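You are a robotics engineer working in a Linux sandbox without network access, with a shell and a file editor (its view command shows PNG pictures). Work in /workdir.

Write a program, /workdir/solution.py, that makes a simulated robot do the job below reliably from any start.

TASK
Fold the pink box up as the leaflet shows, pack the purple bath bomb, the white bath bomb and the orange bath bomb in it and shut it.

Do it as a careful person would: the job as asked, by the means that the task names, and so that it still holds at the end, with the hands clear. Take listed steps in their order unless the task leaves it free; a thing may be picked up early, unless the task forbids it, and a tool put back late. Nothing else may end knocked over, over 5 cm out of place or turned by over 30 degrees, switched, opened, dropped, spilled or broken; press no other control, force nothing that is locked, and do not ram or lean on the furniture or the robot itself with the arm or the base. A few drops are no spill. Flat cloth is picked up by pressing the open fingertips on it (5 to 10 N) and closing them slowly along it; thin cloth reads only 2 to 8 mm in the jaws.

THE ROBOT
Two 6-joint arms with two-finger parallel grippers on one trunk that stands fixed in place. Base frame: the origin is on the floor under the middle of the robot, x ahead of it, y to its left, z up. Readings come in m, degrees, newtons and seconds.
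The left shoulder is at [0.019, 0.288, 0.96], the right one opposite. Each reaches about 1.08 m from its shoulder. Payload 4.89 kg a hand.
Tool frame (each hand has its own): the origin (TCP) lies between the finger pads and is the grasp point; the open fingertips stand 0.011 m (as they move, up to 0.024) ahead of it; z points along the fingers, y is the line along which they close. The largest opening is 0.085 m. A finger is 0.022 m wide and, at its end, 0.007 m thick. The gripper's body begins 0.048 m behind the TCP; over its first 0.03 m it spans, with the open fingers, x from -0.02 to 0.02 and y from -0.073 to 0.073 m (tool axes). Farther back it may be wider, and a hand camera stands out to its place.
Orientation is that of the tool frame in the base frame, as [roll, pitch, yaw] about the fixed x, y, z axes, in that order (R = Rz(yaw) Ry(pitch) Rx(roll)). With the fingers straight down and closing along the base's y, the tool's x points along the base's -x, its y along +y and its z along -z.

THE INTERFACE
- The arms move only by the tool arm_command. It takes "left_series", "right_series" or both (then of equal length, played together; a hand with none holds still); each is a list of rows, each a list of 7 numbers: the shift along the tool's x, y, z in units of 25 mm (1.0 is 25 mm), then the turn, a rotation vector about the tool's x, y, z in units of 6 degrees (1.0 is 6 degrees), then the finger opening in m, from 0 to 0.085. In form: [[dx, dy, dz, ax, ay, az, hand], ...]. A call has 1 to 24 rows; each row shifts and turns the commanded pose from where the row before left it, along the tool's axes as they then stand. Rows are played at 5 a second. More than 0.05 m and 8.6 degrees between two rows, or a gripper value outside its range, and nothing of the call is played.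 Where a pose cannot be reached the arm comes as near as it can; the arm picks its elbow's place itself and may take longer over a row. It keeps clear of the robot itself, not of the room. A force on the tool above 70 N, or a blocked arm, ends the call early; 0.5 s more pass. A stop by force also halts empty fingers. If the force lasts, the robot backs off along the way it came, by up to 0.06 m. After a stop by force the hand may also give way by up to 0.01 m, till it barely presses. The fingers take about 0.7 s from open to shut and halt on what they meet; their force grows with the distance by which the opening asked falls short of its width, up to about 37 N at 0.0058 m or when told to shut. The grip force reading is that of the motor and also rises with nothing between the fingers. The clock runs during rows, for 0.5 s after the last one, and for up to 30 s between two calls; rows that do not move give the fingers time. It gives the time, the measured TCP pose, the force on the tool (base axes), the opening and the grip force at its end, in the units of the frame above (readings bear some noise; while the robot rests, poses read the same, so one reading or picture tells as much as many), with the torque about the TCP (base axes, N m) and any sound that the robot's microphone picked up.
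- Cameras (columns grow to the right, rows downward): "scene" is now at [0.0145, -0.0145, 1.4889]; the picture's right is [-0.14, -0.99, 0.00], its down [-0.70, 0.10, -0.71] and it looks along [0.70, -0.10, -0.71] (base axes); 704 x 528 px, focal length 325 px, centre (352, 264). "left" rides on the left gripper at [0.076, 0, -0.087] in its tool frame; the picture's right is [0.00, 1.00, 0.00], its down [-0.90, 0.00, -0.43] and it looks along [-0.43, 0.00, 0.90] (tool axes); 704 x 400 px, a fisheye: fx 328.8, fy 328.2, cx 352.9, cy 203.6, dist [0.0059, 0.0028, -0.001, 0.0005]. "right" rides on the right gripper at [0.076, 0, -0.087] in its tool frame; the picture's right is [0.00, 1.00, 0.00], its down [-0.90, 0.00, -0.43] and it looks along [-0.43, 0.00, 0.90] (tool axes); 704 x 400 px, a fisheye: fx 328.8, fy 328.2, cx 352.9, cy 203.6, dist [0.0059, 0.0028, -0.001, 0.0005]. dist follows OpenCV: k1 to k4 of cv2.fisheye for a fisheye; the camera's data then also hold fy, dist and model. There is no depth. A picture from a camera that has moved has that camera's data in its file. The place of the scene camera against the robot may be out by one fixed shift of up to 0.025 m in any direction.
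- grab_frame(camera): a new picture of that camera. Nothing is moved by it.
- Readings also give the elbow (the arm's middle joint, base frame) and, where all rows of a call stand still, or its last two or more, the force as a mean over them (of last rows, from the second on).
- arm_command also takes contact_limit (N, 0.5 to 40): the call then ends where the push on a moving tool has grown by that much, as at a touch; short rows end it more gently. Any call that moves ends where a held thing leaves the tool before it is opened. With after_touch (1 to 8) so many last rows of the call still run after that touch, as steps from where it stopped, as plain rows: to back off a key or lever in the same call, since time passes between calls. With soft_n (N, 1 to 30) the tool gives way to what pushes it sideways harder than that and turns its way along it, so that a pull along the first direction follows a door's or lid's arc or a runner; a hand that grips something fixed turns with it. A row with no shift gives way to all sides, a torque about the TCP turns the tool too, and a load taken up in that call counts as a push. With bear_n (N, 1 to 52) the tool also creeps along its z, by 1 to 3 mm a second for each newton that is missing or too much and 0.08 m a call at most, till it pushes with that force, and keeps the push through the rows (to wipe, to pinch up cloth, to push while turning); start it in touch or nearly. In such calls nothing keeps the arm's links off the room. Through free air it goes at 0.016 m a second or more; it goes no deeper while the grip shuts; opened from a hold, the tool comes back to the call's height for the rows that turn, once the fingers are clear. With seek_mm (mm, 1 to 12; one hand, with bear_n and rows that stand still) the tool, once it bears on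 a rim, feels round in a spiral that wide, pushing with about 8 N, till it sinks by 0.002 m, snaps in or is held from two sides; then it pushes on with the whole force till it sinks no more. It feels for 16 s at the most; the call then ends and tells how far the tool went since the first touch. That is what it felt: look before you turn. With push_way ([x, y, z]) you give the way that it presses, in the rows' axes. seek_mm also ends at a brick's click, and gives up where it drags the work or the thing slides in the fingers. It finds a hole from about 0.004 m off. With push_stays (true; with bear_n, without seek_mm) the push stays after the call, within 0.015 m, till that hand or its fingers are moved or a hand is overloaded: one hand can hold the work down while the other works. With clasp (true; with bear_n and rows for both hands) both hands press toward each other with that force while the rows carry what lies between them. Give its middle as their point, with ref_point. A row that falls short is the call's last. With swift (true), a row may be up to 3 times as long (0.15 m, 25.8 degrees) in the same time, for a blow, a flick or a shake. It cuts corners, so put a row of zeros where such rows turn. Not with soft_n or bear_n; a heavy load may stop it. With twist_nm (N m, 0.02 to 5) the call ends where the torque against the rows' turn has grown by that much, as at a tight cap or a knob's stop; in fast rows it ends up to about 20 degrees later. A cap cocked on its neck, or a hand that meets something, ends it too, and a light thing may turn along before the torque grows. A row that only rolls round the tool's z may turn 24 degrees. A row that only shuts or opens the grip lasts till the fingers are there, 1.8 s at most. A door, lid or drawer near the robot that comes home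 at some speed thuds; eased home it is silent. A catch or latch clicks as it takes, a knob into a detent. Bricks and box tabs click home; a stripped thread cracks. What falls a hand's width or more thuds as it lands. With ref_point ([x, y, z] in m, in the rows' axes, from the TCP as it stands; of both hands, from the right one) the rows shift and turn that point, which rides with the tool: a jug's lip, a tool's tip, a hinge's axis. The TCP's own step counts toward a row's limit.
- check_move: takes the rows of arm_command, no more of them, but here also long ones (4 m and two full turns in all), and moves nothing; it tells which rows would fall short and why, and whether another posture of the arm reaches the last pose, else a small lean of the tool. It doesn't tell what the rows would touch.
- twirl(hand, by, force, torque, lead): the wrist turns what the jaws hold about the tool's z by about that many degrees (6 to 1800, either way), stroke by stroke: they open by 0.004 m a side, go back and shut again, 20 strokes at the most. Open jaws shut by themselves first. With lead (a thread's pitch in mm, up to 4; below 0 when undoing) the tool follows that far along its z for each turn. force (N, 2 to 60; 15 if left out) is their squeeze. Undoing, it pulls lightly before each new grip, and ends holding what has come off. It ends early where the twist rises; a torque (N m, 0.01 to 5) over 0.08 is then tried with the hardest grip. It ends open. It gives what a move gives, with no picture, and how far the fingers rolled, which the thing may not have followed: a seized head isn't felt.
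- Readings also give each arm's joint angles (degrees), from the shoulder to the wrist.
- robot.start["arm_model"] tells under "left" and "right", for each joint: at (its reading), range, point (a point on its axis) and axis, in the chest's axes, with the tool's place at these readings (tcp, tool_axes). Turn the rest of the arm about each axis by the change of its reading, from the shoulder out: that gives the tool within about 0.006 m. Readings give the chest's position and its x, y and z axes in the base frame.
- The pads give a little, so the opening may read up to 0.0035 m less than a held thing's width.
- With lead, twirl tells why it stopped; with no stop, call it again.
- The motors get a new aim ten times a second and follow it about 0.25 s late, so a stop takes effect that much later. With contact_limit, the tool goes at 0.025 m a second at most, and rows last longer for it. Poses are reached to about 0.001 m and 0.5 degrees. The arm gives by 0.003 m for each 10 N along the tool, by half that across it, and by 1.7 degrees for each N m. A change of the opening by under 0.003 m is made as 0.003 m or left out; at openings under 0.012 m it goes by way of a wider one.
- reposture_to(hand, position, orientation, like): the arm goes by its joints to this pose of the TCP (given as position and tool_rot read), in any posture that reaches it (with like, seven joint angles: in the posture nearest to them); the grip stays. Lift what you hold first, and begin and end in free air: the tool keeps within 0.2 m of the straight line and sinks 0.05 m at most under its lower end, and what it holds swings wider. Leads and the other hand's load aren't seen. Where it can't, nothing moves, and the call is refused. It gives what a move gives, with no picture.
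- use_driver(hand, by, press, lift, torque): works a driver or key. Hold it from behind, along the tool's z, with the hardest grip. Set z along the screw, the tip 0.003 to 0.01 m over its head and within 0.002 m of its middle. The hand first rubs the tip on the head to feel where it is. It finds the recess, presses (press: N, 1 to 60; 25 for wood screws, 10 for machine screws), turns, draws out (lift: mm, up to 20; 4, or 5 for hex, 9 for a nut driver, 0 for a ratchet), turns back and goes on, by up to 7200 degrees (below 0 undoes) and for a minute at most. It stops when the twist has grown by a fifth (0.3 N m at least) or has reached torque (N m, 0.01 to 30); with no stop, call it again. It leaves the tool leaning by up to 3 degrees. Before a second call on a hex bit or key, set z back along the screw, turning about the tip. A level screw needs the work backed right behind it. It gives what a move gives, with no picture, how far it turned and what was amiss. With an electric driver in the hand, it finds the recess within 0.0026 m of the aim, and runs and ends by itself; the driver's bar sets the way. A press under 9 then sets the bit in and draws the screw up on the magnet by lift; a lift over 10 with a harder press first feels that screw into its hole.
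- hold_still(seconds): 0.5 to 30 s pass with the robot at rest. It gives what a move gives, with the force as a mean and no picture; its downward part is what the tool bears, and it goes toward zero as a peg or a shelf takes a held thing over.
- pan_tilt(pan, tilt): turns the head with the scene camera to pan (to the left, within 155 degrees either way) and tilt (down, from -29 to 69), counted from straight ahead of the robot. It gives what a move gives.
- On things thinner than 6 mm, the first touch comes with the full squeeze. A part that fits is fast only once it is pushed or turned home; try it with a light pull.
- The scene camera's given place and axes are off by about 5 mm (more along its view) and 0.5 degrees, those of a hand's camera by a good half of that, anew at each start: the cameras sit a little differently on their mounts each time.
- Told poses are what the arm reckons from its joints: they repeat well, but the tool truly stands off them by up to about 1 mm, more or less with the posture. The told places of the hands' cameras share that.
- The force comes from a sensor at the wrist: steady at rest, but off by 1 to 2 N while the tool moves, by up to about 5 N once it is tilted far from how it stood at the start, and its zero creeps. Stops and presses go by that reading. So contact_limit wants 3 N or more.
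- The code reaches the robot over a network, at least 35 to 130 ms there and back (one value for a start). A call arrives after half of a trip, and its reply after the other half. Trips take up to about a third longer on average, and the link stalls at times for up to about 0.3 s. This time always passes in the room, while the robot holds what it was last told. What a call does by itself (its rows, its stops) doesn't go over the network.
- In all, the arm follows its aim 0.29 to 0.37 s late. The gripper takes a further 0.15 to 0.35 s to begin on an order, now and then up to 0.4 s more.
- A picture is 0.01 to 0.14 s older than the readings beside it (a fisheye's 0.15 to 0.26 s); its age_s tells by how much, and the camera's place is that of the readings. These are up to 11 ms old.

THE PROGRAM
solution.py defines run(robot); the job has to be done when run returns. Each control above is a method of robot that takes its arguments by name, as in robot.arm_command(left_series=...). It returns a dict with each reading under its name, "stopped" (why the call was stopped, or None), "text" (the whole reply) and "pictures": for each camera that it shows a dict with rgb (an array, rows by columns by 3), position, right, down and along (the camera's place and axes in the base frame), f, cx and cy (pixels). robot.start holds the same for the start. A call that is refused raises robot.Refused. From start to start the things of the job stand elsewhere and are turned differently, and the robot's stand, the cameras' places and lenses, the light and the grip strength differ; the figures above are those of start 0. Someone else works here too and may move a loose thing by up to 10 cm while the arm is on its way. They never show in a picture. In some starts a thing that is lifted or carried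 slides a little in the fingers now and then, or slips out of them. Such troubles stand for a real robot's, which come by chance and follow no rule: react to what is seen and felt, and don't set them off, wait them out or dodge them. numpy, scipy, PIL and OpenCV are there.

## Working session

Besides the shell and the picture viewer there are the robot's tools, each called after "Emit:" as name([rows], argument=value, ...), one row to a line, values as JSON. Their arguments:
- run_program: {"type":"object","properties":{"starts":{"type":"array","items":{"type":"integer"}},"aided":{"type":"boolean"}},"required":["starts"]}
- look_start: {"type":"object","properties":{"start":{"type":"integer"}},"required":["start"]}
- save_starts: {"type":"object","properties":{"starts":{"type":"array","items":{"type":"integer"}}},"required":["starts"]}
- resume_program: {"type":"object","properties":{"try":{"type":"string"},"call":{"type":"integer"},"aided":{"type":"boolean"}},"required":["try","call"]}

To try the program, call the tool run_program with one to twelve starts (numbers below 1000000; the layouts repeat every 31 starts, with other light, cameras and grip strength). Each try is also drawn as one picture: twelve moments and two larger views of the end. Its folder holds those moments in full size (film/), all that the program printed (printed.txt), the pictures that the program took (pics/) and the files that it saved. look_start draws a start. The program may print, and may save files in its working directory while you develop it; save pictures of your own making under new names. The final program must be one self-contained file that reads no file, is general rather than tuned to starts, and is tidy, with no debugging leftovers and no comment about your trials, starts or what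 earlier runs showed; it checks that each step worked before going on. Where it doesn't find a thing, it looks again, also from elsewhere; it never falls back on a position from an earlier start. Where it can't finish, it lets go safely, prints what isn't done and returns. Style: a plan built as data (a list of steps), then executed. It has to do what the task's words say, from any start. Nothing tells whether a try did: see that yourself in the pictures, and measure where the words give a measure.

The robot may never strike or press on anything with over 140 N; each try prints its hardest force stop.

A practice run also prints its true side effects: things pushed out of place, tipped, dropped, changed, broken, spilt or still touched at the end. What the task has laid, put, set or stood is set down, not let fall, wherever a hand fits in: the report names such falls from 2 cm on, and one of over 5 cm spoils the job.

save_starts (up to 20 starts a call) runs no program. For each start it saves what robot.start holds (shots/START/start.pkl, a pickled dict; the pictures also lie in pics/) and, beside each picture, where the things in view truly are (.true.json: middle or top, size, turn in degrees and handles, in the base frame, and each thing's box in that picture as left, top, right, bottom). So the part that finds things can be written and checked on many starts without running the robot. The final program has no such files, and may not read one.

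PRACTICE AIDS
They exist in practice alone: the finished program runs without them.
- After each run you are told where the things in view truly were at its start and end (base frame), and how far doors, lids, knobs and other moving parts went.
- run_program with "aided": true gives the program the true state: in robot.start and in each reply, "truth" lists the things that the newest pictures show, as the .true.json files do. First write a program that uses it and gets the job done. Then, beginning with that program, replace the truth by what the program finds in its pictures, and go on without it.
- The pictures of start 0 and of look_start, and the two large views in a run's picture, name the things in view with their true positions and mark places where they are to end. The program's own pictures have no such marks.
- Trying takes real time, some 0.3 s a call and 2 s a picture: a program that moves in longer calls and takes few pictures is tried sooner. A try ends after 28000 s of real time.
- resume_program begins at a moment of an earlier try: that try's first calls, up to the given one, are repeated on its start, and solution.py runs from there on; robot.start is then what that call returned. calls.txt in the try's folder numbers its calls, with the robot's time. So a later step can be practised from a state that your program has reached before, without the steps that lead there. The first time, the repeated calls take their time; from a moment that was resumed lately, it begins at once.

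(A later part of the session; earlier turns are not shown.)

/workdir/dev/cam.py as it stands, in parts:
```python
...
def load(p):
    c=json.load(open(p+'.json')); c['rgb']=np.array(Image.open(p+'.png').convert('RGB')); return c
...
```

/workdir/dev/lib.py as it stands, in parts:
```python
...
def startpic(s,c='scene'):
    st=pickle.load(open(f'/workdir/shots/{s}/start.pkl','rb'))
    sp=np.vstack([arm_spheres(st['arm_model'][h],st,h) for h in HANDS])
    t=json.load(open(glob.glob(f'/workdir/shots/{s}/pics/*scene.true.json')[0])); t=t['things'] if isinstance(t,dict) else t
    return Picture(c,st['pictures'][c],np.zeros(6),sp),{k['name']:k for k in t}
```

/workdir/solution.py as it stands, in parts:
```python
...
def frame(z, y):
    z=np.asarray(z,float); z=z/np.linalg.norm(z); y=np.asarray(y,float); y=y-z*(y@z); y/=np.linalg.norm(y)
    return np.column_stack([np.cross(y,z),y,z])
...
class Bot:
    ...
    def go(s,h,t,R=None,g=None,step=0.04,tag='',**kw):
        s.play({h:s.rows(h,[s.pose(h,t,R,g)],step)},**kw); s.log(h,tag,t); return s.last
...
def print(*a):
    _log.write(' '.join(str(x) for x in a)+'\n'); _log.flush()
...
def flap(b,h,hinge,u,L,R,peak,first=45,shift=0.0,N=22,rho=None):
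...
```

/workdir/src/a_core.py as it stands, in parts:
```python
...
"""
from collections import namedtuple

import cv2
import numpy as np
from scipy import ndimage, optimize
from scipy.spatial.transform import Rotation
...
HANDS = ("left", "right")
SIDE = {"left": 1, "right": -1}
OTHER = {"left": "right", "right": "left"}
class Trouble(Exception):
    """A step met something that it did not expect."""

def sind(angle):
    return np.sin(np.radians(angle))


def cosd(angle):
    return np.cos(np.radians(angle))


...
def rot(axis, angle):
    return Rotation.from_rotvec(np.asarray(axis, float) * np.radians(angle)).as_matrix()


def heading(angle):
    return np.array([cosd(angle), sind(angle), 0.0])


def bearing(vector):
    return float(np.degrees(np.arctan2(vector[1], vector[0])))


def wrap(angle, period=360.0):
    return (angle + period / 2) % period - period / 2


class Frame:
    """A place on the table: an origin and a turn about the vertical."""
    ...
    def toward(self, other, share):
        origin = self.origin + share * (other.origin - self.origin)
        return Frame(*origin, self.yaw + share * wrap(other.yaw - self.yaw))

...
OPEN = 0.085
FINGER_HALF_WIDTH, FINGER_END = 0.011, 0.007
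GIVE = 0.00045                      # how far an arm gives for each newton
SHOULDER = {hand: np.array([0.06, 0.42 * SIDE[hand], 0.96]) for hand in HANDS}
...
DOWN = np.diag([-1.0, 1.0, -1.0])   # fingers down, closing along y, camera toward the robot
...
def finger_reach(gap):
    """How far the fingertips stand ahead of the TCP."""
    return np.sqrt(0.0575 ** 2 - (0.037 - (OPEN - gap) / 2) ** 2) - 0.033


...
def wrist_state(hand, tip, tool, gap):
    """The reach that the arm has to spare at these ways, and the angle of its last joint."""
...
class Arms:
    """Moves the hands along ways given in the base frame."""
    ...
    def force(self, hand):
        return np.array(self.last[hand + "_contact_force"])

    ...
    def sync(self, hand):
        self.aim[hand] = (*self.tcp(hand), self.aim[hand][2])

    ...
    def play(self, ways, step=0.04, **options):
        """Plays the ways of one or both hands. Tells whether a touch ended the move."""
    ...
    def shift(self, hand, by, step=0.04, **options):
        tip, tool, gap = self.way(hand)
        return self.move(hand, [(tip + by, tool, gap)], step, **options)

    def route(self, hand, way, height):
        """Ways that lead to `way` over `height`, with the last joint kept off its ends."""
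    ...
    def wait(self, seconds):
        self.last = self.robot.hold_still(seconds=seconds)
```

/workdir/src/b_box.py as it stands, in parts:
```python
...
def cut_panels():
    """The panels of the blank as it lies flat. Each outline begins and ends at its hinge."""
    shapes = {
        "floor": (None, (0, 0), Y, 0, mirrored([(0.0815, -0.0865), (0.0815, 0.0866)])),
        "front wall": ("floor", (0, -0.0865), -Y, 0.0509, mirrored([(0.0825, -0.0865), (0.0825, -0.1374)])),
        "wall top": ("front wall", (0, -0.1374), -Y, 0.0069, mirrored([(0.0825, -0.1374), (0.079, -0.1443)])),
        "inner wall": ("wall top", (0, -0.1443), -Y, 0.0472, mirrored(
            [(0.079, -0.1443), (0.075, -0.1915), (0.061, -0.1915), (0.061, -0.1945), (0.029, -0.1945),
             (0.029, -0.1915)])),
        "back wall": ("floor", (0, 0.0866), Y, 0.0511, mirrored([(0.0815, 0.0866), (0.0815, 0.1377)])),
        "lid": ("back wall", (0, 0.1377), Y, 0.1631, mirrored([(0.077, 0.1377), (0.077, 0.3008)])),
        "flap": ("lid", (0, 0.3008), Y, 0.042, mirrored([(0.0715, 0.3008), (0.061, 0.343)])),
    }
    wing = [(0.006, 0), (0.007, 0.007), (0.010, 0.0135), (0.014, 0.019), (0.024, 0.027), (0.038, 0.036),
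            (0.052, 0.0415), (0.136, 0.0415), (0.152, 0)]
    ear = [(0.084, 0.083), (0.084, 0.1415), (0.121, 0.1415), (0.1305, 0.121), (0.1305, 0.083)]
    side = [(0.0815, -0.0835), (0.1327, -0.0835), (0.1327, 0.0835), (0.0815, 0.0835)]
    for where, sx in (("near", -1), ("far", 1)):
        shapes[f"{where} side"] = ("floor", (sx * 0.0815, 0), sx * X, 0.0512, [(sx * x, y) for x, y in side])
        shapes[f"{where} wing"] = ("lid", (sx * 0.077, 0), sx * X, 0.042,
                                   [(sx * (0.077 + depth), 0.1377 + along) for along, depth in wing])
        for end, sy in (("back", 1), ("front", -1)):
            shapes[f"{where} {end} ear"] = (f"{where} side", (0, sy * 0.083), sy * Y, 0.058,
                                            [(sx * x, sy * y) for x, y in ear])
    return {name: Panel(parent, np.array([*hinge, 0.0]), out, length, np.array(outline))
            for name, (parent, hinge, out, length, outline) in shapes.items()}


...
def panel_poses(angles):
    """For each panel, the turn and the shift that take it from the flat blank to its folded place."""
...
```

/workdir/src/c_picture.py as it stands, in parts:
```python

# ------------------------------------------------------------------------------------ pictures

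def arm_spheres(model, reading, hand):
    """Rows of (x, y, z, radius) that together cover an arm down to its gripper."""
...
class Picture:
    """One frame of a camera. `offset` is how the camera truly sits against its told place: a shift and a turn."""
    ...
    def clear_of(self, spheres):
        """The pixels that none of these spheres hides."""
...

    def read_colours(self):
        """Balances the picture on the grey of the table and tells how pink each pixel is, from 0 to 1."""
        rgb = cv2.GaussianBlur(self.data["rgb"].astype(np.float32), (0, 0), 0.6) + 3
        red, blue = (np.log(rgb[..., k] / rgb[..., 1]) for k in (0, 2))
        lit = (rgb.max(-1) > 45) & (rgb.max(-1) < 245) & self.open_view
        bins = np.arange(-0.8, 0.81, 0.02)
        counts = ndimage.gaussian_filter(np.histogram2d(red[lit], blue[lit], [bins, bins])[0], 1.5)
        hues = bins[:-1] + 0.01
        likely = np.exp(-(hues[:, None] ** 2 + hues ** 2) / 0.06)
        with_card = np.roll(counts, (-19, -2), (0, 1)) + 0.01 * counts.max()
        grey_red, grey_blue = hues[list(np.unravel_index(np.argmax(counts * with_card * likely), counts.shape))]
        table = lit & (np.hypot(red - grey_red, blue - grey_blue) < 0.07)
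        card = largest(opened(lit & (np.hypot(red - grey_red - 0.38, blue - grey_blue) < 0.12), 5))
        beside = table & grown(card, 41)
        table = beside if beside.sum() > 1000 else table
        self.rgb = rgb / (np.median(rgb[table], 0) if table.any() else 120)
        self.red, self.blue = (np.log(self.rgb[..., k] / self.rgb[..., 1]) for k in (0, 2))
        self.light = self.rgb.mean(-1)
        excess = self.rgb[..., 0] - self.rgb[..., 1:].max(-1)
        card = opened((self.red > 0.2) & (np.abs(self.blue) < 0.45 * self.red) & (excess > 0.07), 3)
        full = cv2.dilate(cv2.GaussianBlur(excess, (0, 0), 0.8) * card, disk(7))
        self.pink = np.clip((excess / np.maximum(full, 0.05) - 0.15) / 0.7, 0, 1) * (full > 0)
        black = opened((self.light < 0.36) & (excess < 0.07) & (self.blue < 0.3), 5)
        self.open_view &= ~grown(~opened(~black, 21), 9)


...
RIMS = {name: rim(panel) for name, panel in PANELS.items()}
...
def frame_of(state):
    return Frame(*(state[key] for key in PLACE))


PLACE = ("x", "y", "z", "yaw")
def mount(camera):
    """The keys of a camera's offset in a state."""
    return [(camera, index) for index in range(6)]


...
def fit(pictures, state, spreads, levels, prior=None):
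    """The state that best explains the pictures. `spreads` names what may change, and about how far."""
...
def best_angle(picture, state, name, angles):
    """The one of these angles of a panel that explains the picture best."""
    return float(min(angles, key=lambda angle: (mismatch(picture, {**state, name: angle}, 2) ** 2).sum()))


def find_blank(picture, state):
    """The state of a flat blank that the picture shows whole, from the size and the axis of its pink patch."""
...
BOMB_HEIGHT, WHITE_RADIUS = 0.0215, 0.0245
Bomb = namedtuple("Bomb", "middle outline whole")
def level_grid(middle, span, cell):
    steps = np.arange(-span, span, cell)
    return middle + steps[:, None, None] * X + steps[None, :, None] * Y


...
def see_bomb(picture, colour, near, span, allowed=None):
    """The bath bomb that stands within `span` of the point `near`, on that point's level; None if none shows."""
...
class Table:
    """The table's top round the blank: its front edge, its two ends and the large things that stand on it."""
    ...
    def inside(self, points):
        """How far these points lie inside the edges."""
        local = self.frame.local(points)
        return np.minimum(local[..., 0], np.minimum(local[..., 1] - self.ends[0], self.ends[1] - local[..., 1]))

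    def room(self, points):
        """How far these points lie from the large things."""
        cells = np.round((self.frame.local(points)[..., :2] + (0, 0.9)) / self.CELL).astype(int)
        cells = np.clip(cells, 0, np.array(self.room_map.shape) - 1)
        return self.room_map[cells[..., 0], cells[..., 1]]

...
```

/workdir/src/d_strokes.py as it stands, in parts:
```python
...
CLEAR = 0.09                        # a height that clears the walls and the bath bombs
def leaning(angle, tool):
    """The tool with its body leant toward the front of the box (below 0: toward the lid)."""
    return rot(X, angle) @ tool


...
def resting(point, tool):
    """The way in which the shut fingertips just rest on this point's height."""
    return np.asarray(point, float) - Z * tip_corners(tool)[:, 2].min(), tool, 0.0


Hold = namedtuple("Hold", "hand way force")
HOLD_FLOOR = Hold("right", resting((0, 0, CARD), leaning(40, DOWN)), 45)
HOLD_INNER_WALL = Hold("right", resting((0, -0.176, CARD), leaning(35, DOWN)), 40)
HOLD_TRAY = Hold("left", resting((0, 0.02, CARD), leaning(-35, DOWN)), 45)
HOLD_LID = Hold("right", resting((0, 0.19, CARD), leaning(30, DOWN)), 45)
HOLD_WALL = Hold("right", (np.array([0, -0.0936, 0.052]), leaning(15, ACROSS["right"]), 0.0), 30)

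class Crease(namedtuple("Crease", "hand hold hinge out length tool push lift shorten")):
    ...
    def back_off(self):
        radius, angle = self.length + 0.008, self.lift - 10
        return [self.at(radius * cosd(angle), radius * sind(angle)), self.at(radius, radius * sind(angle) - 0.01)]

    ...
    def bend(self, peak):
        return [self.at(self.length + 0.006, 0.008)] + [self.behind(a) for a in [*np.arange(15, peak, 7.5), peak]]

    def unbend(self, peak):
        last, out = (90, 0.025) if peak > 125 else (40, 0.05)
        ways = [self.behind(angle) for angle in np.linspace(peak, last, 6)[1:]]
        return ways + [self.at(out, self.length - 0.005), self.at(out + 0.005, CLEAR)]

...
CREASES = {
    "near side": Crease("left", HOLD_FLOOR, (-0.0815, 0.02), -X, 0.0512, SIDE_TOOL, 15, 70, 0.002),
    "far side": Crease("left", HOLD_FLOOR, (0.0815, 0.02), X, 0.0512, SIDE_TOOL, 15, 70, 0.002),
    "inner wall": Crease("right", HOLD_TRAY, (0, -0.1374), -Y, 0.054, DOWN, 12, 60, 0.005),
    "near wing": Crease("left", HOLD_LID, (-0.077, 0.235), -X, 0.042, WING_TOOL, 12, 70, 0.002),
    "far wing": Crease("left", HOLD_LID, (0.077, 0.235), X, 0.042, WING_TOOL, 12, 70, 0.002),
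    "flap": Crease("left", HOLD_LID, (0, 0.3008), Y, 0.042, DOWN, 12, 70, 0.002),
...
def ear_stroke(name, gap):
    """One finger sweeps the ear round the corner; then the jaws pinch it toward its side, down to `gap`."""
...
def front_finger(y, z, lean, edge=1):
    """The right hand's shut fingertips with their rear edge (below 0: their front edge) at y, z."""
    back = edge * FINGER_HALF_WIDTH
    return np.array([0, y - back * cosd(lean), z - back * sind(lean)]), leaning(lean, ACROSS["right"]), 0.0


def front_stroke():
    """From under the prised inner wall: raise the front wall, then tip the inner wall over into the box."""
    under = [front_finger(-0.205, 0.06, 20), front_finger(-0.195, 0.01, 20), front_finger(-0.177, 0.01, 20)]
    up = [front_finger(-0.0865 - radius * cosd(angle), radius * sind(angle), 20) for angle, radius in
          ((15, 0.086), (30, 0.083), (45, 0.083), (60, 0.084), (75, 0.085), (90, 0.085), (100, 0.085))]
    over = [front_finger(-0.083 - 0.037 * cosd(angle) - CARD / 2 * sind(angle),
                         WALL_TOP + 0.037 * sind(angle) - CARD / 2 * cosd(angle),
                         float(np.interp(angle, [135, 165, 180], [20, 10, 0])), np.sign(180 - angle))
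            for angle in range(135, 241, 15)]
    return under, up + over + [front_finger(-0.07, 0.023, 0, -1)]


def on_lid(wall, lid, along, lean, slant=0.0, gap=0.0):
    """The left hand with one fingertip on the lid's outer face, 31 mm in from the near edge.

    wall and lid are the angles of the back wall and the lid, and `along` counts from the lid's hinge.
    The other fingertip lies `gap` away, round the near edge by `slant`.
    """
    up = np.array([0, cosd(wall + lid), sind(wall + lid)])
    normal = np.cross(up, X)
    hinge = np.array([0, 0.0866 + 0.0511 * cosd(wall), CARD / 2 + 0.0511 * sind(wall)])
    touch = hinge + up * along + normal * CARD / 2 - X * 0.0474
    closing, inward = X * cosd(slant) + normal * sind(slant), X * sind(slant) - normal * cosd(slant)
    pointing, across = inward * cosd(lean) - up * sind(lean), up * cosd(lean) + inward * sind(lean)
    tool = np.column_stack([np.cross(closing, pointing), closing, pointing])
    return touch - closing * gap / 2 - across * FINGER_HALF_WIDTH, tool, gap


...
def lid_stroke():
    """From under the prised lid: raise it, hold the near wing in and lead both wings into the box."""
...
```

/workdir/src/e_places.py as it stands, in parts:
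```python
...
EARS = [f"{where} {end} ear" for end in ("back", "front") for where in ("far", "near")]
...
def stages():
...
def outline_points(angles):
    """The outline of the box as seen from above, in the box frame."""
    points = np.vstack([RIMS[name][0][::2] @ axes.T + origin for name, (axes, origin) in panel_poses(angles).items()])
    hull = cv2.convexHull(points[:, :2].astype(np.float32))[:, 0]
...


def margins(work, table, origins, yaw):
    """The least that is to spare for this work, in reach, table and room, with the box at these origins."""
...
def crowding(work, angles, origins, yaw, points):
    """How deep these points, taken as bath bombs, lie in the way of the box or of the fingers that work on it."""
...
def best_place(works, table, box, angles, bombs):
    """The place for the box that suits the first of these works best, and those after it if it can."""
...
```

```bash
cd /workdir; python3 - <<'E'
s=open('src/d_strokes.py').read()
s=s.replace('Hold = namedtuple("Hold", "hand way force")','Hold = namedtuple("Hold", "hand way force view")   # view: the y that the other hand looks at meanwhile')
s=s.replace("leaning(40, DOWN)), 45)","leaning(40, DOWN)), 45, 0.09)").replace("leaning(35, DOWN)), 40)","leaning(35, DOWN)), 40, 0.0)").replace("leaning(-35, DOWN)), 45)","leaning(-35, DOWN)), 45, -0.11)").replace("leaning(30, DOWN)), 45)","leaning(30, DOWN)), 45, 0.3)").replace("0.0), 30)","0.0), 30, 0.16)")
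open('src/d_strokes.py','w').write(s)
s=open('src/c_picture.py').read()
s=s.replace('''    def read_colours(self):''','''    def without(self, spheres):
        """The same picture, less what these spheres hide."""
        rest = copy(self)
        if len(spheres):
            rest.open_view = self.open_view & self.clear_of(np.array(spheres))
        return rest

    def read_colours(self):''')
open('src/c_picture.py','w').write(s)
s=open('src/a_core.py').read()
s=s.replace("from collections import namedtuple\n","from collections import namedtuple\nfrom copy import copy\n").replace("from scipy import ndimage, optimize","from scipy import ndimage")
open('src/a_core.py','w').write(s)
E
cat >> src/e_places.py <<'E'

def gaze(hand, target, azimuth, distance, gap=0.0):
    """A way from which the hand's camera sees the target, leant toward the shoulder as far as the reach needs."""
    out = bearing(target - SHOULDER[hand])
    for lean in range(0, 55, 5):
        tool = rot(heading(out + 90), -lean) @ rot(Z, azimuth) @ DOWN
        camera = target - distance * tool @ (-sind(13), 0, cosd(13))
        way = camera + tool @ (-0.076, 0, 0.087 + finger_reach(gap)), tool, gap
        if wrist_state(hand, *way)[0] > 0.025:
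            break
    return way


# ------------------------------------------------------------------- gripping the bath bombs

GRIP_HEIGHT, JAW_PLAY = 0.004, 0.011
Grip = namedtuple("Grip", "middle azimuth lean width")   # azimuth: where the tool points when it leans


def grip_way(grip, gap):
    tool = rot(Z, grip.azimuth) @ rot(Y, -grip.lean) @ DOWN
    tip = grip.middle + heading(grip.azimuth) * 0.012 * sind(grip.lean)
    tip = tip + Z * (GRIP_HEIGHT + FINGER_HALF_WIDTH * abs(sind(grip.lean)))
    return tip + tool[:, 2] * (finger_reach(gap) - finger_reach(grip.width)), tool, gap


def gripper_points(way):
    """Points that outline the lower parts of the gripper."""
    tip, tool, gap = way
    rings = [(0.011, gap / 2, 0), (0.011, gap / 2 + 0.007, 0), (0.011, gap / 2 + 0.0125, 0.006),
             (0.011, gap / 2 + 0.0125, 0.02), (0.019, gap / 2 + 0.0125, 0.038), (0.015, gap / 2 + 0.022, 0.042),
             (0.015, gap / 2 + 0.031, 0.042), (0.019, 0.073, 0.07), (0.019, 0.055, 0.07)]
    points = [(i * x, j * y, -back) for x, y, back in rings for i in (-1, 0, 1) for j in (-1, 1)]
    points += [(x, y, -0.1) for x in (-0.056, 0.062, 0.08, 0.098) for y in (-0.025, 0, 0.025)]
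    return tip + np.array(points) @ tool.T


class Relief:
    """How high the box and the bath bombs stand, with a margin round them."""

    CELL, SPAN = 0.001, 0.7

    def __init__(self, state, bombs, margin):
        box = frame_of(state)
        self.corner = box.origin - self.SPAN * (X + Y)
        shapes = [box.point((RIMS[name][0] + Z * CARD / 2) @ axes.T + origin)
                  for name, (axes, origin) in panel_poses(state).items()]
        shapes += [bomb.outline + Z * BOMB_HEIGHT for bomb in bombs]
        self.heights = np.full((int(2 * self.SPAN / self.CELL),) * 2, box.origin[2], np.float32)
        for shape in sorted(shapes, key=lambda shape: shape[:, 2].max()):
            polygon, height = [self.cells(shape)[:, ::-1].copy()], float(shape[:, 2].max())
            cv2.fillPoly(self.heights, polygon, height)
            cv2.polylines(self.heights, polygon, True, height, max(1, int(2 * margin / self.CELL)))

    def cells(self, points):
        cells = np.round((points - self.corner)[..., :2] / self.CELL).astype(np.int32)
        return np.clip(cells, 0, len(self.heights) - 1)

    def at(self, points):
        cells = self.cells(points)
        return self.heights[cells[..., 0], cells[..., 1]]

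    def clears(self, points):
        return (points[..., 2] > self.at(points)).all(-1)


def level_grips(bomb):
    """The ways to close the jaws across a bath bomb, each with how far its faces slant against the pads."""
    for azimuth in range(-90, 90, 10):
        along, closing = heading(azimuth), heading(azimuth + 90)
        u, v = (bomb.outline - bomb.middle) @ along, (bomb.outline - bomb.middle) @ closing
        for aside in (0.0, -0.005, 0.005):
            bands = [v[np.abs(u - aside - shift) < 0.004] for shift in (-0.007, 0, 0.007)]
            if all(len(band) for band in bands):
                high, low = np.array([(band.max(), band.min()) for band in bands]).T
                slant = np.degrees(np.arctan(max(abs(high[2] - high[0]), abs(low[2] - low[0])) / 0.014))
                middle = bomb.middle + along * aside + closing * (high.max() + low.min()) / 2
                yield Grip(middle, azimuth, 0, high.max() - low.min()), slant + 600 * abs(aside)


def workable(way, table, relief):
    reach, roll = wrist_state("right", way[0] + Z * np.array([[0], [0.03]]), *way[1:])
    points = gripper_points(way)
    return reach.min() > 0.012 and abs(roll).max() < 166 and table.room(points).min() > 0.02 and relief.clears(points)


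def choose_grip(bomb, table, relief, leans, most_slant):
    """The steadiest grip on this bath bomb that the right hand can reach without touching anything else."""
    out, choices = bearing(bomb.middle - SHOULDER["right"]), []
    for grip, slant in level_grips(bomb):
        if slant <= most_slant and grip.width < OPEN - JAW_PLAY:
            for lean in leans:
                for azimuth in (grip.azimuth, grip.azimuth + 180):
                    cost = slant + 700 * grip.width + 0.4 * abs(lean) + 0.03 * abs(wrap(azimuth - out))
                    choices.append((cost, grip._replace(azimuth=azimuth, lean=lean)))
    for _, grip in sorted(choices, key=lambda choice: choice[0]):
        if workable(grip_way(grip, grip.width + JAW_PLAY), table, relief):
            return grip
    return None


def carried(bomb, grip, goal):
    """The bath bomb as it stands once the hand has taken it from one grip to the other."""
    turn = rot(Z, goal.azimuth - grip.azimuth)
    return Bomb(*(goal.middle + (points - grip.middle) @ turn.T for points in bomb[:2]), True)


def choose_goal(bomb, grip, goals, table, relief):
    """The first of these grips at which the bath bomb can be set down and let go."""
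    for goal in goals:
        if relief.clears(carried(bomb, grip, goal).outline + Z * 0.002):
            if workable(grip_way(goal, grip.width + 0.007), table, relief):
                return goal
    return None


def in_tray(box, points, slack=0.0):
    """Whether these points lie on the floor of the box, out of the way of the lid's wings and flap."""
    local = box.local(points)
    return bool((np.abs(local[..., :2] - (0, 0.005)) < 0.073 + slack).all())

E
cat > src/f_job.py <<'E'

# ------------------------------------------------------------------------------------- the job

COLOURS = ("purple", "white", "orange")
CAMERA_SPREADS = {"scene": [0.015] * 3 + [0.5] * 3, "left": [0.003] * 3 + [0.3] * 3, "right": [0.003] * 3 + [0.3] * 3}
FITS = 0.03                         # the misfit up to which a picture agrees with the model


class Job:
    def __init__(self, robot):
        self.robot, self.arms, self.stages = robot, Arms(robot), stages()
        self.state = dict.fromkeys([*PLACE, *PANELS, *(key for camera in CAMERA_SPREADS for key in mount(camera))], 0.0)
        self.rest_height = max(self.arms.tip(hand)[2] for hand in HANDS) + 0.04
        self.table, self.held, self.carrying = None, None, False
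        self.bombs, self.packed, self.deeper = {}, [], dict.fromkeys(PANELS, 0.0)

    @property
    def box(self):
        return frame_of(self.state)

    # ---- moving

    def move(self, hand, ways, step=0.04, **options):
        return self.arms.move(hand, [self.box.way(way) for way in ways], step, **options)

    def clear_height(self):
        """A height of the fingertips that clears the box as it now stands."""
        tops = [((RIMS[name][0] @ axes.T + origin)[:, 2]).max() for name, (axes, origin) in panel_poses(self.state).items()]
        return self.state["z"] + max(CLEAR, max(tops) + 0.025)

    def travel(self, hand, way):
        self.arms.travel({hand: self.box.way(way)}, self.clear_height())

    def park(self, *hands):
        rests = {hand: (np.array([0.56, 0.36 * SIDE[hand], self.rest_height]), DOWN, 0.0) for hand in hands}
        away = {hand: way for hand, way in rests.items() if np.linalg.norm(self.arms.way(hand)[0] - way[0]) > 0.02}
        if away:
            self.arms.travel(away, self.clear_height())

    def press(self, ways, force):
        """Presses the shut fingertips of one or both hands down at these ways of the base frame."""
        arms = self.arms

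        def raised(height):
            return {hand: (tip + Z * height, tool, gap) for hand, (tip, tool, gap) in ways.items()}

        arms.travel(raised(self.state["z"] + 0.07 - min(tip[2] for tip, _, _ in ways.values()) + 0.005), self.clear_height())
        if arms.play({hand: [way] for hand, way in raised(0.005).items()}, contact_limit=8):
            raise Trouble("something is under the fingers")
        idle = {hand: arms.force(hand) for hand in ways}
        arms.play({hand: [way] for hand, way in raised(-force * GIVE).items()}, 0.005)
        eased = {}
        for hand in ways:
            tip, tool, gap = arms.way(hand)
            felt = arms.force(hand) - idle[hand]
            eased[hand] = [(tip + np.clip((felt - force * Z) * (0.0003, 0.0003, GIVE), -0.006, 0.006), tool, gap)]
        arms.play(eased, 0.005)
        if any((arms.force(hand) - idle[hand])[2] < 0.5 * force for hand in ways):
            raise Trouble("the fingers found nothing to press on")

    def release(self):
        """Takes the holding hand off the box."""
        if self.held:
            hand, self.held = self.held.hand, None
            self.arms.shift(hand, Z * 0.03, 0.015)

    def hold(self, hold):
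        """Has one hand hold the box down, and makes sure that it does so at the right spot."""
        if self.held is hold and np.linalg.norm(self.box.point(hold.way[0]) - self.arms.tip(hold.hand)) < 0.012:
            return
        self.park(OTHER[self.held.hand]) if self.held else None
        self.release()
        self.park(OTHER[hold.hand])
        before = self.box
        self.press({hold.hand: self.box.way(hold.way)}, hold.force)
        self.held = hold
        self.look()
        if before.distance(self.box) > 0.012:
            raise Trouble("the box has moved")

    def withdraw(self):
        """Sets down what is carried and takes both hands clear, the working hand first."""
        if self.carrying:
            self.set_down()
        hands = (OTHER[self.held.hand], self.held.hand) if self.held else HANDS
        self.held = None
        for hand in hands:
            self.park(hand)

    # ---- looking

    def picture(self, camera):
        reply = self.robot.grab_frame(camera=camera)
        spheres = np.vstack([arm_spheres(self.robot.start["arm_model"][hand], self.arms.last, hand) for hand in HANDS])
        return Picture(camera, reply["pictures"][camera], np.array([self.state[key] for key in mount(camera)]), spheres)

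    def view(self, hand, target, azimuth, distance, gap=0.0):
        way = gaze(hand, target, azimuth, distance, gap)
        self.arms.play({hand: self.arms.route(hand, way, self.clear_height()) + [way] * 2}, 0.045)
        self.arms.sync(hand)
        return self.picture(hand)

    def see_box(self, picture, searches=None, loose=False):
        """Fits the box to a picture, trying the panels in `searches` at all the angles given. Tells whether it fits."""
        searches = searches or {}
        hidden = [(*bomb.middle + Z * 0.011, 0.042) for bomb in self.bombs.values()]
        picture = picture.without(hidden + [(*self.arms.tip("right"), 0.045)] * self.carrying)
        state = fit([picture], self.state, dict(x=0.1, y=0.1, yaw=15) if loose else dict(x=0.01, y=0.01, yaw=2),
                    (8,) * 10 * loose + (4, 4, 4))
        for name, angles in searches.items():
            state[name] = best_angle(picture, state, name, angles)
        spreads = {name: 10 if name in searches else 2 for name in PANELS if state[name] > 5 or name in searches}
        state = fit([picture], state, dict(spreads, x=0.01, y=0.01, yaw=2), (2, 2, 1, 1))
        if misfit(picture, state) > FITS:
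            return False
        self.state = state
        return True

    def look(self, searches=None, hand="right", y=0.02):
        """Measures where the box stands and how these panels stand, with the hand that does not hold it."""
        if self.held:
            hand, y = OTHER[self.held.hand], self.held.view
        for turn, distance in ((0, 0.29), (0, 0.31), (-30 * SIDE[hand], 0.33)):
            picture = self.view(hand, self.box.point((0, y, 0.01)), self.box.yaw + turn, distance)
            if self.see_box(picture, searches) or self.see_box(picture, searches, loose=True):
                return picture
        raise Trouble("the box does not look as it should")

    def overview(self):
        """With the hands parked, finds the box and the loose bath bombs again in the head's picture."""
        picture = self.picture("scene")
        rough = fit([picture], self.state, dict(x=0.1, y=0.1, yaw=15), (8,) * 6 + (4, 4, 4, 2, 2))
        if frame_of(rough).distance(self.box) > 0.01 and misfit(picture, rough) < misfit(picture, self.state):
            self.state = rough
        for colour in COLOURS:
            bomb = see_bomb(picture, colour, self.box.origin, 0.65, self.table.holds)
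            if bomb and colour not in self.packed:
                self.bombs[colour] = bomb

    def survey(self):
        """Finds the blank, measures the cameras against it, then finds the table and the bath bombs."""
        self.park(*HANDS)
        pan, tilt = self.robot.start["head pan, tilt"]
        for aside, down in ((25, 0), (-25, 0), (0, 15), (0, -15), (0, 0)):
            found = find_blank(self.picture("scene"), self.state)
            if found:
                break
            self.arms.last = self.robot.pan_tilt(pan=pan + aside, tilt=min(tilt + down, 69))
        else:
            raise Trouble("no flat pink blank is in sight")
        self.state, pictures = found, []
        for hand, y in (("left", 0.1), ("right", -0.06)):
            for turn in (0, 75 * SIDE[hand], -75 * SIDE[hand]):
                target = self.box.point((0, y, 0))
                pictures.append(self.view(hand, target, bearing(target - SHOULDER[hand]) + turn, 0.34))
                if len(pictures) == 1:
                    self.state = fit(pictures, self.state, dict(x=0.1, y=0.1, z=0.03, yaw=15), (8,) * 6 + (4, 4, 2))
            self.park(hand)
        pictures.append(self.picture("scene"))
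        spreads = dict(x=0.02, y=0.02, z=0.02, yaw=3)
        for camera, spread in CAMERA_SPREADS.items():
            spreads.update(zip(mount(camera), spread))
        told = {key: value if key in PLACE else 0.0 for key, value in self.state.items()}
        state = fit(pictures, self.state, spreads, (8, 4, 4, 2, 2, 1, 1, 1), told)
        if max(misfit(picture, state) for picture in pictures) > FITS / 3:
            raise Trouble("the pictures of the blank do not agree")
        self.state = state
        pictures[-1].offset = np.array([state[key] for key in mount("scene")])
        self.table = Table(pictures[-1], self.box)
        self.overview()

    # ---- placing the box

    def place(self, name):
        """Sees to it that the box stands where the hands reach all that this stage needs."""
        works = list(self.stages.values())[list(self.stages).index(name):]
        loose = [colour for colour in self.bombs if colour not in self.packed]

        def spare(place):
            return margins(works[0], self.table, place.origin[None], place.yaw)[0]

        def depth(colour, place):
            return crowding(works[0], self.state, place.origin[None], place.yaw, self.bombs[colour].middle[None]).max()

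        goal = self.box
        if spare(goal) < (0.0 if self.held else 0.008) or any(depth(colour, goal) > 0.012 for colour in loose):
            goal = best_place(works, self.table, self.box, self.state, [self.bombs[colour] for colour in loose])
        for colour in loose:
            if depth(colour, goal) > 0.012:
                self.withdraw()
                self.set_aside(colour, goal)
        if goal.distance(self.box) > 0.012:
            self.withdraw()
            self.slide(goal)
            if goal.distance(self.box) > 0.02:
                raise Trouble("the box did not slide along")

    def slide(self, goal):
        """Slides the box to its goal under the fingertips of both hands."""
        front = (0, -0.083, WALL_TOP - 0.002) if self.state["front wall"] > 70 else (-0.02, -0.112, CARD)
        start, ways = self.box, {}
        for hand, point in (("left", (-0.01, 0.19, CARD)), ("right", front)):
            out = bearing(start.point(point) - SHOULDER[hand])
            ways[hand] = resting(start.point(point), rot(Z, out) @ rot(Y, -25) @ DOWN)
        self.press(ways, 10)
        count = int(start.distance(goal) / 0.012) + 2
        for hand in HANDS:
            tip, tool, gap = self.arms.way(hand)
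            way = start.local(tip), start.axes.T @ tool, gap
            ways[hand] = [start.toward(goal, share).way(way) for share in np.linspace(0, 1, count + 1)[1:]]
        self.arms.play(ways)
        self.state.update(zip(PLACE, (*goal.origin, goal.yaw)))
        self.arms.play({hand: [(series[-1][0] + Z * 0.02, *series[-1][1:])] for hand, series in ways.items()}, 0.01)
        self.park(*HANDS)
        self.look(hand="left", y=0.08)

    # ---- folding

    def prise(self, crease):
        """Pushes a fingertip on the free edge of a flat panel and carries that edge up."""
        hand, beside = crease.hand, crease.length + 0.006
        self.travel(hand, crease.at(beside, CLEAR))
        self.move(hand, [crease.at(beside, 0.02), crease.at(beside, 0.004)])
        idle, out = self.arms.force(hand), self.box.axes @ crease.out
        outward = out @ heading(bearing(self.arms.tip(hand) - SHOULDER[hand]))
        depth, radius = 0.0012 + 0.00012 * crease.push * max(outward, 0), crease.length - 0.0004 * crease.push
        self.move(hand, [crease.at(beside - 0.001, -0.001), crease.at(radius, -depth)], 0.003)
        for _ in range(3):
            missing = crease.push - (self.arms.force(hand) - idle) @ out
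            if missing < 2:
                break
            radius -= min(0.006, missing * 0.00055)
            self.move(hand, [crease.at(radius, -depth)], 0.003)
        self.move(hand, crease.prise(radius, depth))

    def fold(self, name, stage_name, peak, least, most):
        """Bends a panel over to `peak`, from where it springs back to between `least` and `most`."""
        crease, peak = CREASES[name], min(peak + self.deeper[name], 175)
        self.place(stage_name)
        self.hold(crease.hold)
        if self.state[name] < 20:
            self.prise(crease)
            self.move(crease.hand, crease.back_off(), 0.02)
        else:
            self.travel(crease.hand, crease.at(crease.length + 0.008, CLEAR))
        self.move(crease.hand, crease.bend(peak))
        if peak > 125:
            self.arms.wait(10)
        self.move(crease.hand, crease.unbend(peak), 0.02)
        self.state[name] = (least + most) / 2
        self.look({name: range(0, 125, 3)})
        if self.state[name] < least:
            self.deeper[name] += (least + 2 - self.state[name]) / 0.6 if self.state[name] > 20 else 0
            raise Retry(f"the {name} stands at only {self.state[name]:.0f} degrees")

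    def fold_ear(self, name):
        self.place("tray")
        self.hold(HOLD_FLOOR if "back" in name else HOLD_INNER_WALL)
        hover, sweep, squeeze, leave = ear_stroke(name, 0.02 - self.deeper[name])
        self.travel("left", hover[0])
        self.move("left", sweep[:1])
        self.move("left", sweep[1:], 0.008)
        self.move("left", squeeze + leave, 0.015)
        self.state[name] = 85.0
        self.look({name: range(0, 125, 3)})
        if self.state[name] < 76:
            self.deeper[name] = min(self.deeper[name] + 0.003, 0.009) if self.state[name] > 50 else self.deeper[name]
            raise Retry(f"the {name} stands at only {self.state[name]:.0f} degrees")

    def prise_open(self, name, stage_name, least):
        """Leaves a panel standing off the table, so that a finger fits under it."""
        crease = CREASES[name]
        self.place(stage_name)
        self.hold(crease.hold)
        self.prise(crease)
        self.move(crease.hand, crease.back_off()[:1], 0.02)
        self.state[name] = least + 8.0
        self.look({name: range(0, 60, 2)})
        if self.state[name] < least:
            raise Retry(f"the {name} did not come up")

    def lock_front(self):
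        """Raises the front wall and rolls the inner wall over the ears till its tabs click into the floor."""
        self.place("tray")
        self.hold(HOLD_TRAY)
        under, over = front_stroke()
        self.travel("right", under[0])
        self.move("right", under[1:], 0.012)
        self.move("right", over, 0.008)
        self.arms.sounds = ""
        self.move("right", [front_finger(-0.083, 0.023, 0, -1), front_finger(-0.083, 0.007, 0, -1)], 0.003)
        for z in (0.003, -0.001, -0.005):
            if self.arms.sounds.count("click") < 2:
                self.move("right", [front_finger(-0.083, z, 0, -1)] * 2, 0.003)
        self.move("right", [front_finger(-0.05, 0.016, 0, -1)], 0.008)
        self.state.update({"front wall": 89.6, "wall top": 80.0, "inner wall": 99.3})
        self.state.update({name: 89.0 for name in PANELS if "side" in name or "front ear" in name})
        self.look({"front wall": range(30, 100, 3)})
        if self.state["front wall"] < 84:
            raise Retry("the front wall did not lock")

    def shut(self):
        """Raises the back wall and the lid, leads the wings and the flap into the box and presses the lid home."""
        self.place("lid")
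        self.hold(HOLD_WALL)
        under, up, tuck, enter, free = lid_stroke()
        self.travel("left", under[0])
        self.move("left", under[1:])
        self.move("left", up + tuck, 0.015)
        self.move("left", enter, 0.008)
        self.move("left", free, 0.01)
        self.state.update({"back wall": 90.0, "lid": 75.0})
        self.release()
        self.arms.shift("right", self.box.axes @ (0, -0.12, 0.03), 0.02)
        self.move("left", [on_lid(90, lid, 0.135, 0) for lid in (82, 88, 92, 94)], 0.005)
        self.arms.wait(10)
        self.move("left", [on_lid(90, 85, 0.135, 0)], 0.005)
        self.state.update({"lid": 90.0, "near wing": 86.0, "far wing": 90.0, "flap": 95.0})
        self.park("right")
        self.look({"lid": range(40, 96, 2)}, "left", 0.03)
        if self.state["lid"] < 86:
            raise Retry("the lid does not stay shut")

    # ---- packing

    def find(self, colour):
        """Looks at a bath bomb from close above, and for it from farther off if it is not there."""
        for attempt in range(5):
            if colour in self.bombs:
                near = self.bombs[colour].middle
                out = bearing(near - SHOULDER["right"])
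                picture = self.view("right", near, out + 40 * (attempt // 2) * (-1) ** attempt, 0.23)
                self.see_bombs(picture)
                bomb = self.bombs[colour]
                if bomb.middle is not near and bomb.whole and np.linalg.norm(bomb.middle - near) < 0.04:
                    return bomb
                if bomb.middle is not near:
                    continue
            self.park(*HANDS)
            self.overview()
            if colour not in self.bombs:
                picture = self.view("right", self.box.point((0.05, -0.15 - 0.08 * attempt, 0)), self.box.yaw, 0.4)
                bomb = see_bomb(picture, colour, self.box.origin, 0.65, self.table.holds)
                self.bombs.update({colour: bomb} if bomb else {})
        raise Trouble(f"the {colour} bath bomb is not to be found")

    def see_bombs(self, picture):
        """Takes over the bath bombs that a hand's picture shows near where they were."""
        for colour, known in self.bombs.items():
            level = self.state["z"] + CARD * in_tray(self.box, known.middle)
            bomb = see_bomb(picture, colour, np.array([*known.middle[:2], level]), 0.14, self.table.holds)
            if bomb and (bomb.whole or np.linalg.norm(bomb.middle - known.middle) > 0.04):
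                self.bombs[colour] = bomb

    def relief(self, but, margin):
        return Relief(self.state, [bomb for colour, bomb in self.bombs.items() if colour != but], margin)

    def grip_for(self, colour, leans, most_slant):
        for margin in (0.005, 0.002):
            grip = choose_grip(self.bombs[colour], self.table, self.relief(colour, margin), leans, most_slant)
            if grip:
                return grip
        return None

    def pick(self, colour, grip):
        arms, way = self.arms, grip_way(grip, grip.width + JAW_PLAY)
        arms.travel({"right": (way[0] + Z * 0.03, *way[1:])}, self.clear_height() - 0.015)
        if arms.move("right", [way], contact_limit=5):
            raise Trouble(f"the fingers met something over the {colour} bath bomb")
        arms.move("right", [grip_way(grip, 0.0)] * 5)
        self.carrying = arms.gap("right") > 0.6 * grip.width
        if not self.carrying:
            raise Trouble(f"the fingers missed the {colour} bath bomb")

    def carry(self, colour, grip, goal):
        """Takes the gripped bath bomb to a spot over its goal, clear of all that lies between."""
        path = np.linspace(self.arms.tip("right"), goal.middle, 100)
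        height = self.relief(colour, 0.05).at(path).max() + 0.016 - goal.middle[2]
        tip, tool, gap = grip_way(goal, 0.0)
        way = tip + Z * height, tool, gap
        self.arms.move("right", self.arms.route("right", way, way[0][2]), 0.025)
        if self.arms.gap("right") < 0.6 * grip.width:
            raise Trouble(f"the {colour} bath bomb slipped out")

    def set_down(self):
        """Lowers what the right hand holds till it stands, lets go of it and lifts the hand."""
        arms, self.carrying = self.arms, False
        width = arms.gap("right")
        if width > 0.012:
            arms.shift("right", Z * (self.state["z"] - arms.way("right")[0][2] - 0.006), contact_limit=4)
            place, tool, _ = arms.aim["right"]
            gap = min(width + 0.009, OPEN)
            arms.move("right", [(place + tool[:, 2] * finger_reach(gap), tool, gap)] * 4)
        arms.shift("right", Z * 0.03, 0.015)

    def set_aside(self, colour, box_goal):
        """Moves a bath bomb to a free spot within easy reach, out of the way of the box."""
        self.park("left")
        bomb = self.find(colour)
        grip = self.grip_for(colour, (0, 15, -15, 28, -30, -38, -45), 35)
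        if not grip:
            raise Trouble(f"the fingers have no room round the {colour} bath bomb")
        spots = level_grid(self.box.origin, 0.6, 0.02).reshape(-1, 3)
        spots = spots[(self.table.inside(spots) > 0.07) & (self.table.room(spots) > 0.14)]
        spots = spots[wrist_state("right", spots, DOWN, 0.05)[0] > 0.05]
        for place in (self.box, box_goal):
            spots = spots[place.local(spots)[:, 1] < outline_points(self.state)[:, 1].min() - 0.11]
        others = [other.middle for name, other in self.bombs.items() if name != colour]
        spots = sorted(spots, key=lambda spot: np.linalg.norm(spot - bomb.middle)
                       + sum(10 * max(0.11 - np.linalg.norm(spot - other), 0) for other in others))
        turn = grip.azimuth - bearing(bomb.middle - SHOULDER["right"])
        goals = (grip._replace(middle=spot, azimuth=bearing(spot - SHOULDER["right"]) + turn) for spot in spots)
        goal = choose_goal(bomb, grip, goals, self.table, self.relief(colour, 0.006))
        if not goal:
            raise Trouble(f"there is no free spot for the {colour} bath bomb")
        self.pick(colour, grip)
        self.carry(colour, grip, goal)
        self.bombs[colour] = carried(bomb, grip, goal)
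        self.set_down()

    def slot(self, colour, grip, spot, turn):
        """The goal nearest to this spot and turn in the box at which the gripped bath bomb fits."""
        bomb, box = self.bombs[colour], self.box
        points = sorted(level_grid(Z * CARD, 0.06, 0.003).reshape(-1, 3), key=lambda p: np.linalg.norm(p[:2] - spot))
        for margin, beside in ((0.005, True), (0.003, True), (0.004, False)):
            relief = self.relief(colour, margin) if beside else Relief(self.state, [], margin)
            goals = (grip._replace(middle=box.point(point), azimuth=box.yaw + azimuth)
                     for azimuth in (turn, 90 - turn) for point in points)
            goal = choose_goal(bomb, grip, (goal for goal in goals if in_tray(box, carried(bomb, grip, goal).outline)),
                               self.table, relief)
            if goal:
                return goal
        raise Trouble(f"the {colour} bath bomb finds no room in the box")

    def pack(self, colour, spot, turn):
        self.place("pack")
        self.withdraw() if self.held else self.park("left")
        bomb = self.find(colour)
        if not in_tray(self.box, bomb.outline, 0.005):
            grip = self.grip_for(colour, (0,), 20)
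            if not grip:
                self.set_aside(colour, self.box)
                bomb = self.find(colour)
                grip = self.grip_for(colour, (0,), 35)
            if not grip:
                raise Trouble(f"the fingers have no room round the {colour} bath bomb")
            goal = self.slot(colour, grip, spot, turn)
            self.pick(colour, grip)
            self.carry(colour, grip, goal)
            self.bombs[colour] = carried(bomb, grip, goal)
            self.set_down()
            self.see_bombs(self.look())
            if not in_tray(self.box, self.bombs[colour].outline, 0.005):
                raise Retry(f"the {colour} bath bomb does not lie in the box")
        self.packed.append(colour)

E
cat > src/g_plan.py <<'E'

# ------------------------------------------------------------------------------------ the plan

Step = namedtuple("Step", "title action arguments")
PLAN = [
    Step("find the blank and the bath bombs", Job.survey, ()),
    Step("fold up the near side", Job.fold, ("near side", "tray", 157, 85, 92)),
    Step("fold up the far side", Job.fold, ("far side", "tray", 157, 85, 92)),
    *(Step(f"fold in the {name}", Job.fold_ear, (name,)) for name in EARS),
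    Step("prise up the inner wall", Job.prise_open, ("inner wall", "tray", 20)),
    Step("roll the front wall over and lock it", Job.lock_front, ()),
    Step("crease the near wing", Job.fold, ("near wing", "wings", 95, 38, 55)),
    Step("fold up the far wing", Job.fold, ("far wing", "wings", 160, 86, 96)),
    Step("fold up the flap", Job.fold, ("flap", "wings", 168, 96, 104)),
    Step("pack the purple bath bomb", Job.pack, ("purple", (0.045, -0.02), 0)),
    Step("pack the white bath bomb", Job.pack, ("white", (0.0, 0.056), 90)),
    Step("pack the orange bath bomb", Job.pack, ("orange", (-0.045, -0.02), 0)),
    Step("prise up the lid", Job.prise_open, ("lid", "lid", 7)),
    Step("shut the lid", Job.shut, ()),
]


def carry_out(job, step, robot):
    """Tries a step a few times. Gives None if it worked, else what last went wrong."""
    trouble = None
    for _ in range(5):
        try:
            if trouble and not isinstance(trouble, Retry):
                job.withdraw()
                if job.table:
                    job.overview()
            step.action(job, *step.arguments)
            return None
        except (Trouble, robot.Refused) as error:
            trouble = error
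    return trouble


def run(robot):
    job = Job(robot)
    for index, step in enumerate(PLAN):
        trouble = carry_out(job, step, robot)
        if trouble:
            print(f"Stopped: {trouble}. Not done: {', '.join(rest.title for rest in PLAN[index:])}.")
            break
    else:
        print("The box is folded, packed and shut.")
    try:
        job.withdraw()
    except (Trouble, robot.Refused) as error:
        print(f"The hands could not be taken fully clear: {error}.")
E
python3 - <<'E'
s=open('/workdir/src/a_core.py').read()
s=s.replace('''def sind(angle):''','''class Retry(Trouble):
    """A step ran through, but its check shows that it has to be done again."""


def sind(angle):''',1)
open('/workdir/src/a_core.py','w').write(s)
E
cat > src/z_dev.py <<'E'

# ================= development overlay
import sys, pickle, time, traceback
np.set_printoptions(precision=4, suppress=True, linewidth=200)
_log = open('log.txt', 'w')
def L(*a):
    _log.write(' '.join(str(x) for x in a) + '\n'); _log.flush()
DEV = dict(job=None, calls=0, T={}, seen=[], pics=[], strict=STRICT, t0=time.time())
TN = {'near side': 'left side', 'far side': 'right side', 'near wing': 'left lid wing', 'far wing': 'right lid wing', 'flap': 'lid flap',
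      **{f'{w} {e} ear': f"{'left' if w == 'near' else 'right'} {e} ear" for w in ('near', 'far') for e in ('back', 'front')},
      **{n: n for n in ('front wall', 'wall top', 'inner wall', 'back wall', 'lid')}}
AB = {n: ''.join(w[0] for w in n.split()) if ' ' in n else n for n in PANELS}
AB.update({'front wall': 'FW', 'back wall': 'BW'})
def _v(a, k=1000, d=1): return '[' + ' '.join(f'{x * k:.{d}f}' for x in a) + ']'
def _note(r):
    t = r.get('truth')
    if t:
        if isinstance(t, dict): t = t.get('things', t)
        for k in t: DEV['T'][k['name']] = k
        DEV['seen'] = [k['name'] for k in t]
def true_angles():
    return {n: DEV['T']['pink box ' + t]['now'] for n, t in TN.items() if 'pink box ' + t in DEV['seen']}
def true_frame():
    T = DEV['T']
    if 'pink box' not in DEV['seen']: return None
    b = T['pink box']; A = [(0, 0)]; B = [b['centre'][:2]]; ta = true_angles()
    loc = {'back wall': (0, .0866), 'front wall': (0, -.0865), 'left side': (-.0815, 0), 'right side': (.0815, 0)}
    if abs(ta.get('back wall', 9)) < 2:
        loc['lid'] = (0, .1377)
        if abs(ta.get('lid', 9)) < 2: loc['lid flap'] = (0, .3008)
    for k, v in loc.items():
        if 'pink box ' + k in DEV['seen']: A.append(v); B.append(T['pink box ' + k]['pivot'][:2])
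    A = np.array(A); B = np.array(B); yaw = b['yaw']
    if len(A) > 2:
        a = A - A.mean(0); bb = B - B.mean(0); yaw = np.degrees(np.arctan2((a[:, 0] * bb[:, 1] - a[:, 1] * bb[:, 0]).sum(), (a * bb).sum()))
    return Frame(*(B.mean(0) - rot(Z, yaw)[:2, :2] @ A.mean(0)), 0.74, yaw)
class Spy:
    def __init__(s, r): s._r = r; s.start = r.start; s.Refused = r.Refused; s.prev = {}
    def __getattr__(s, name):
        f = getattr(s._r, name)
        def call(**kw):
            r = f(**kw); DEV['calls'] += 1; _note(r); job = DEV['job']
            if name in ('arm_command', 'hold_still') and job:
                fr = sys._getframe(1); names = []
                while fr and fr.f_code.co_name != 'carry_out':
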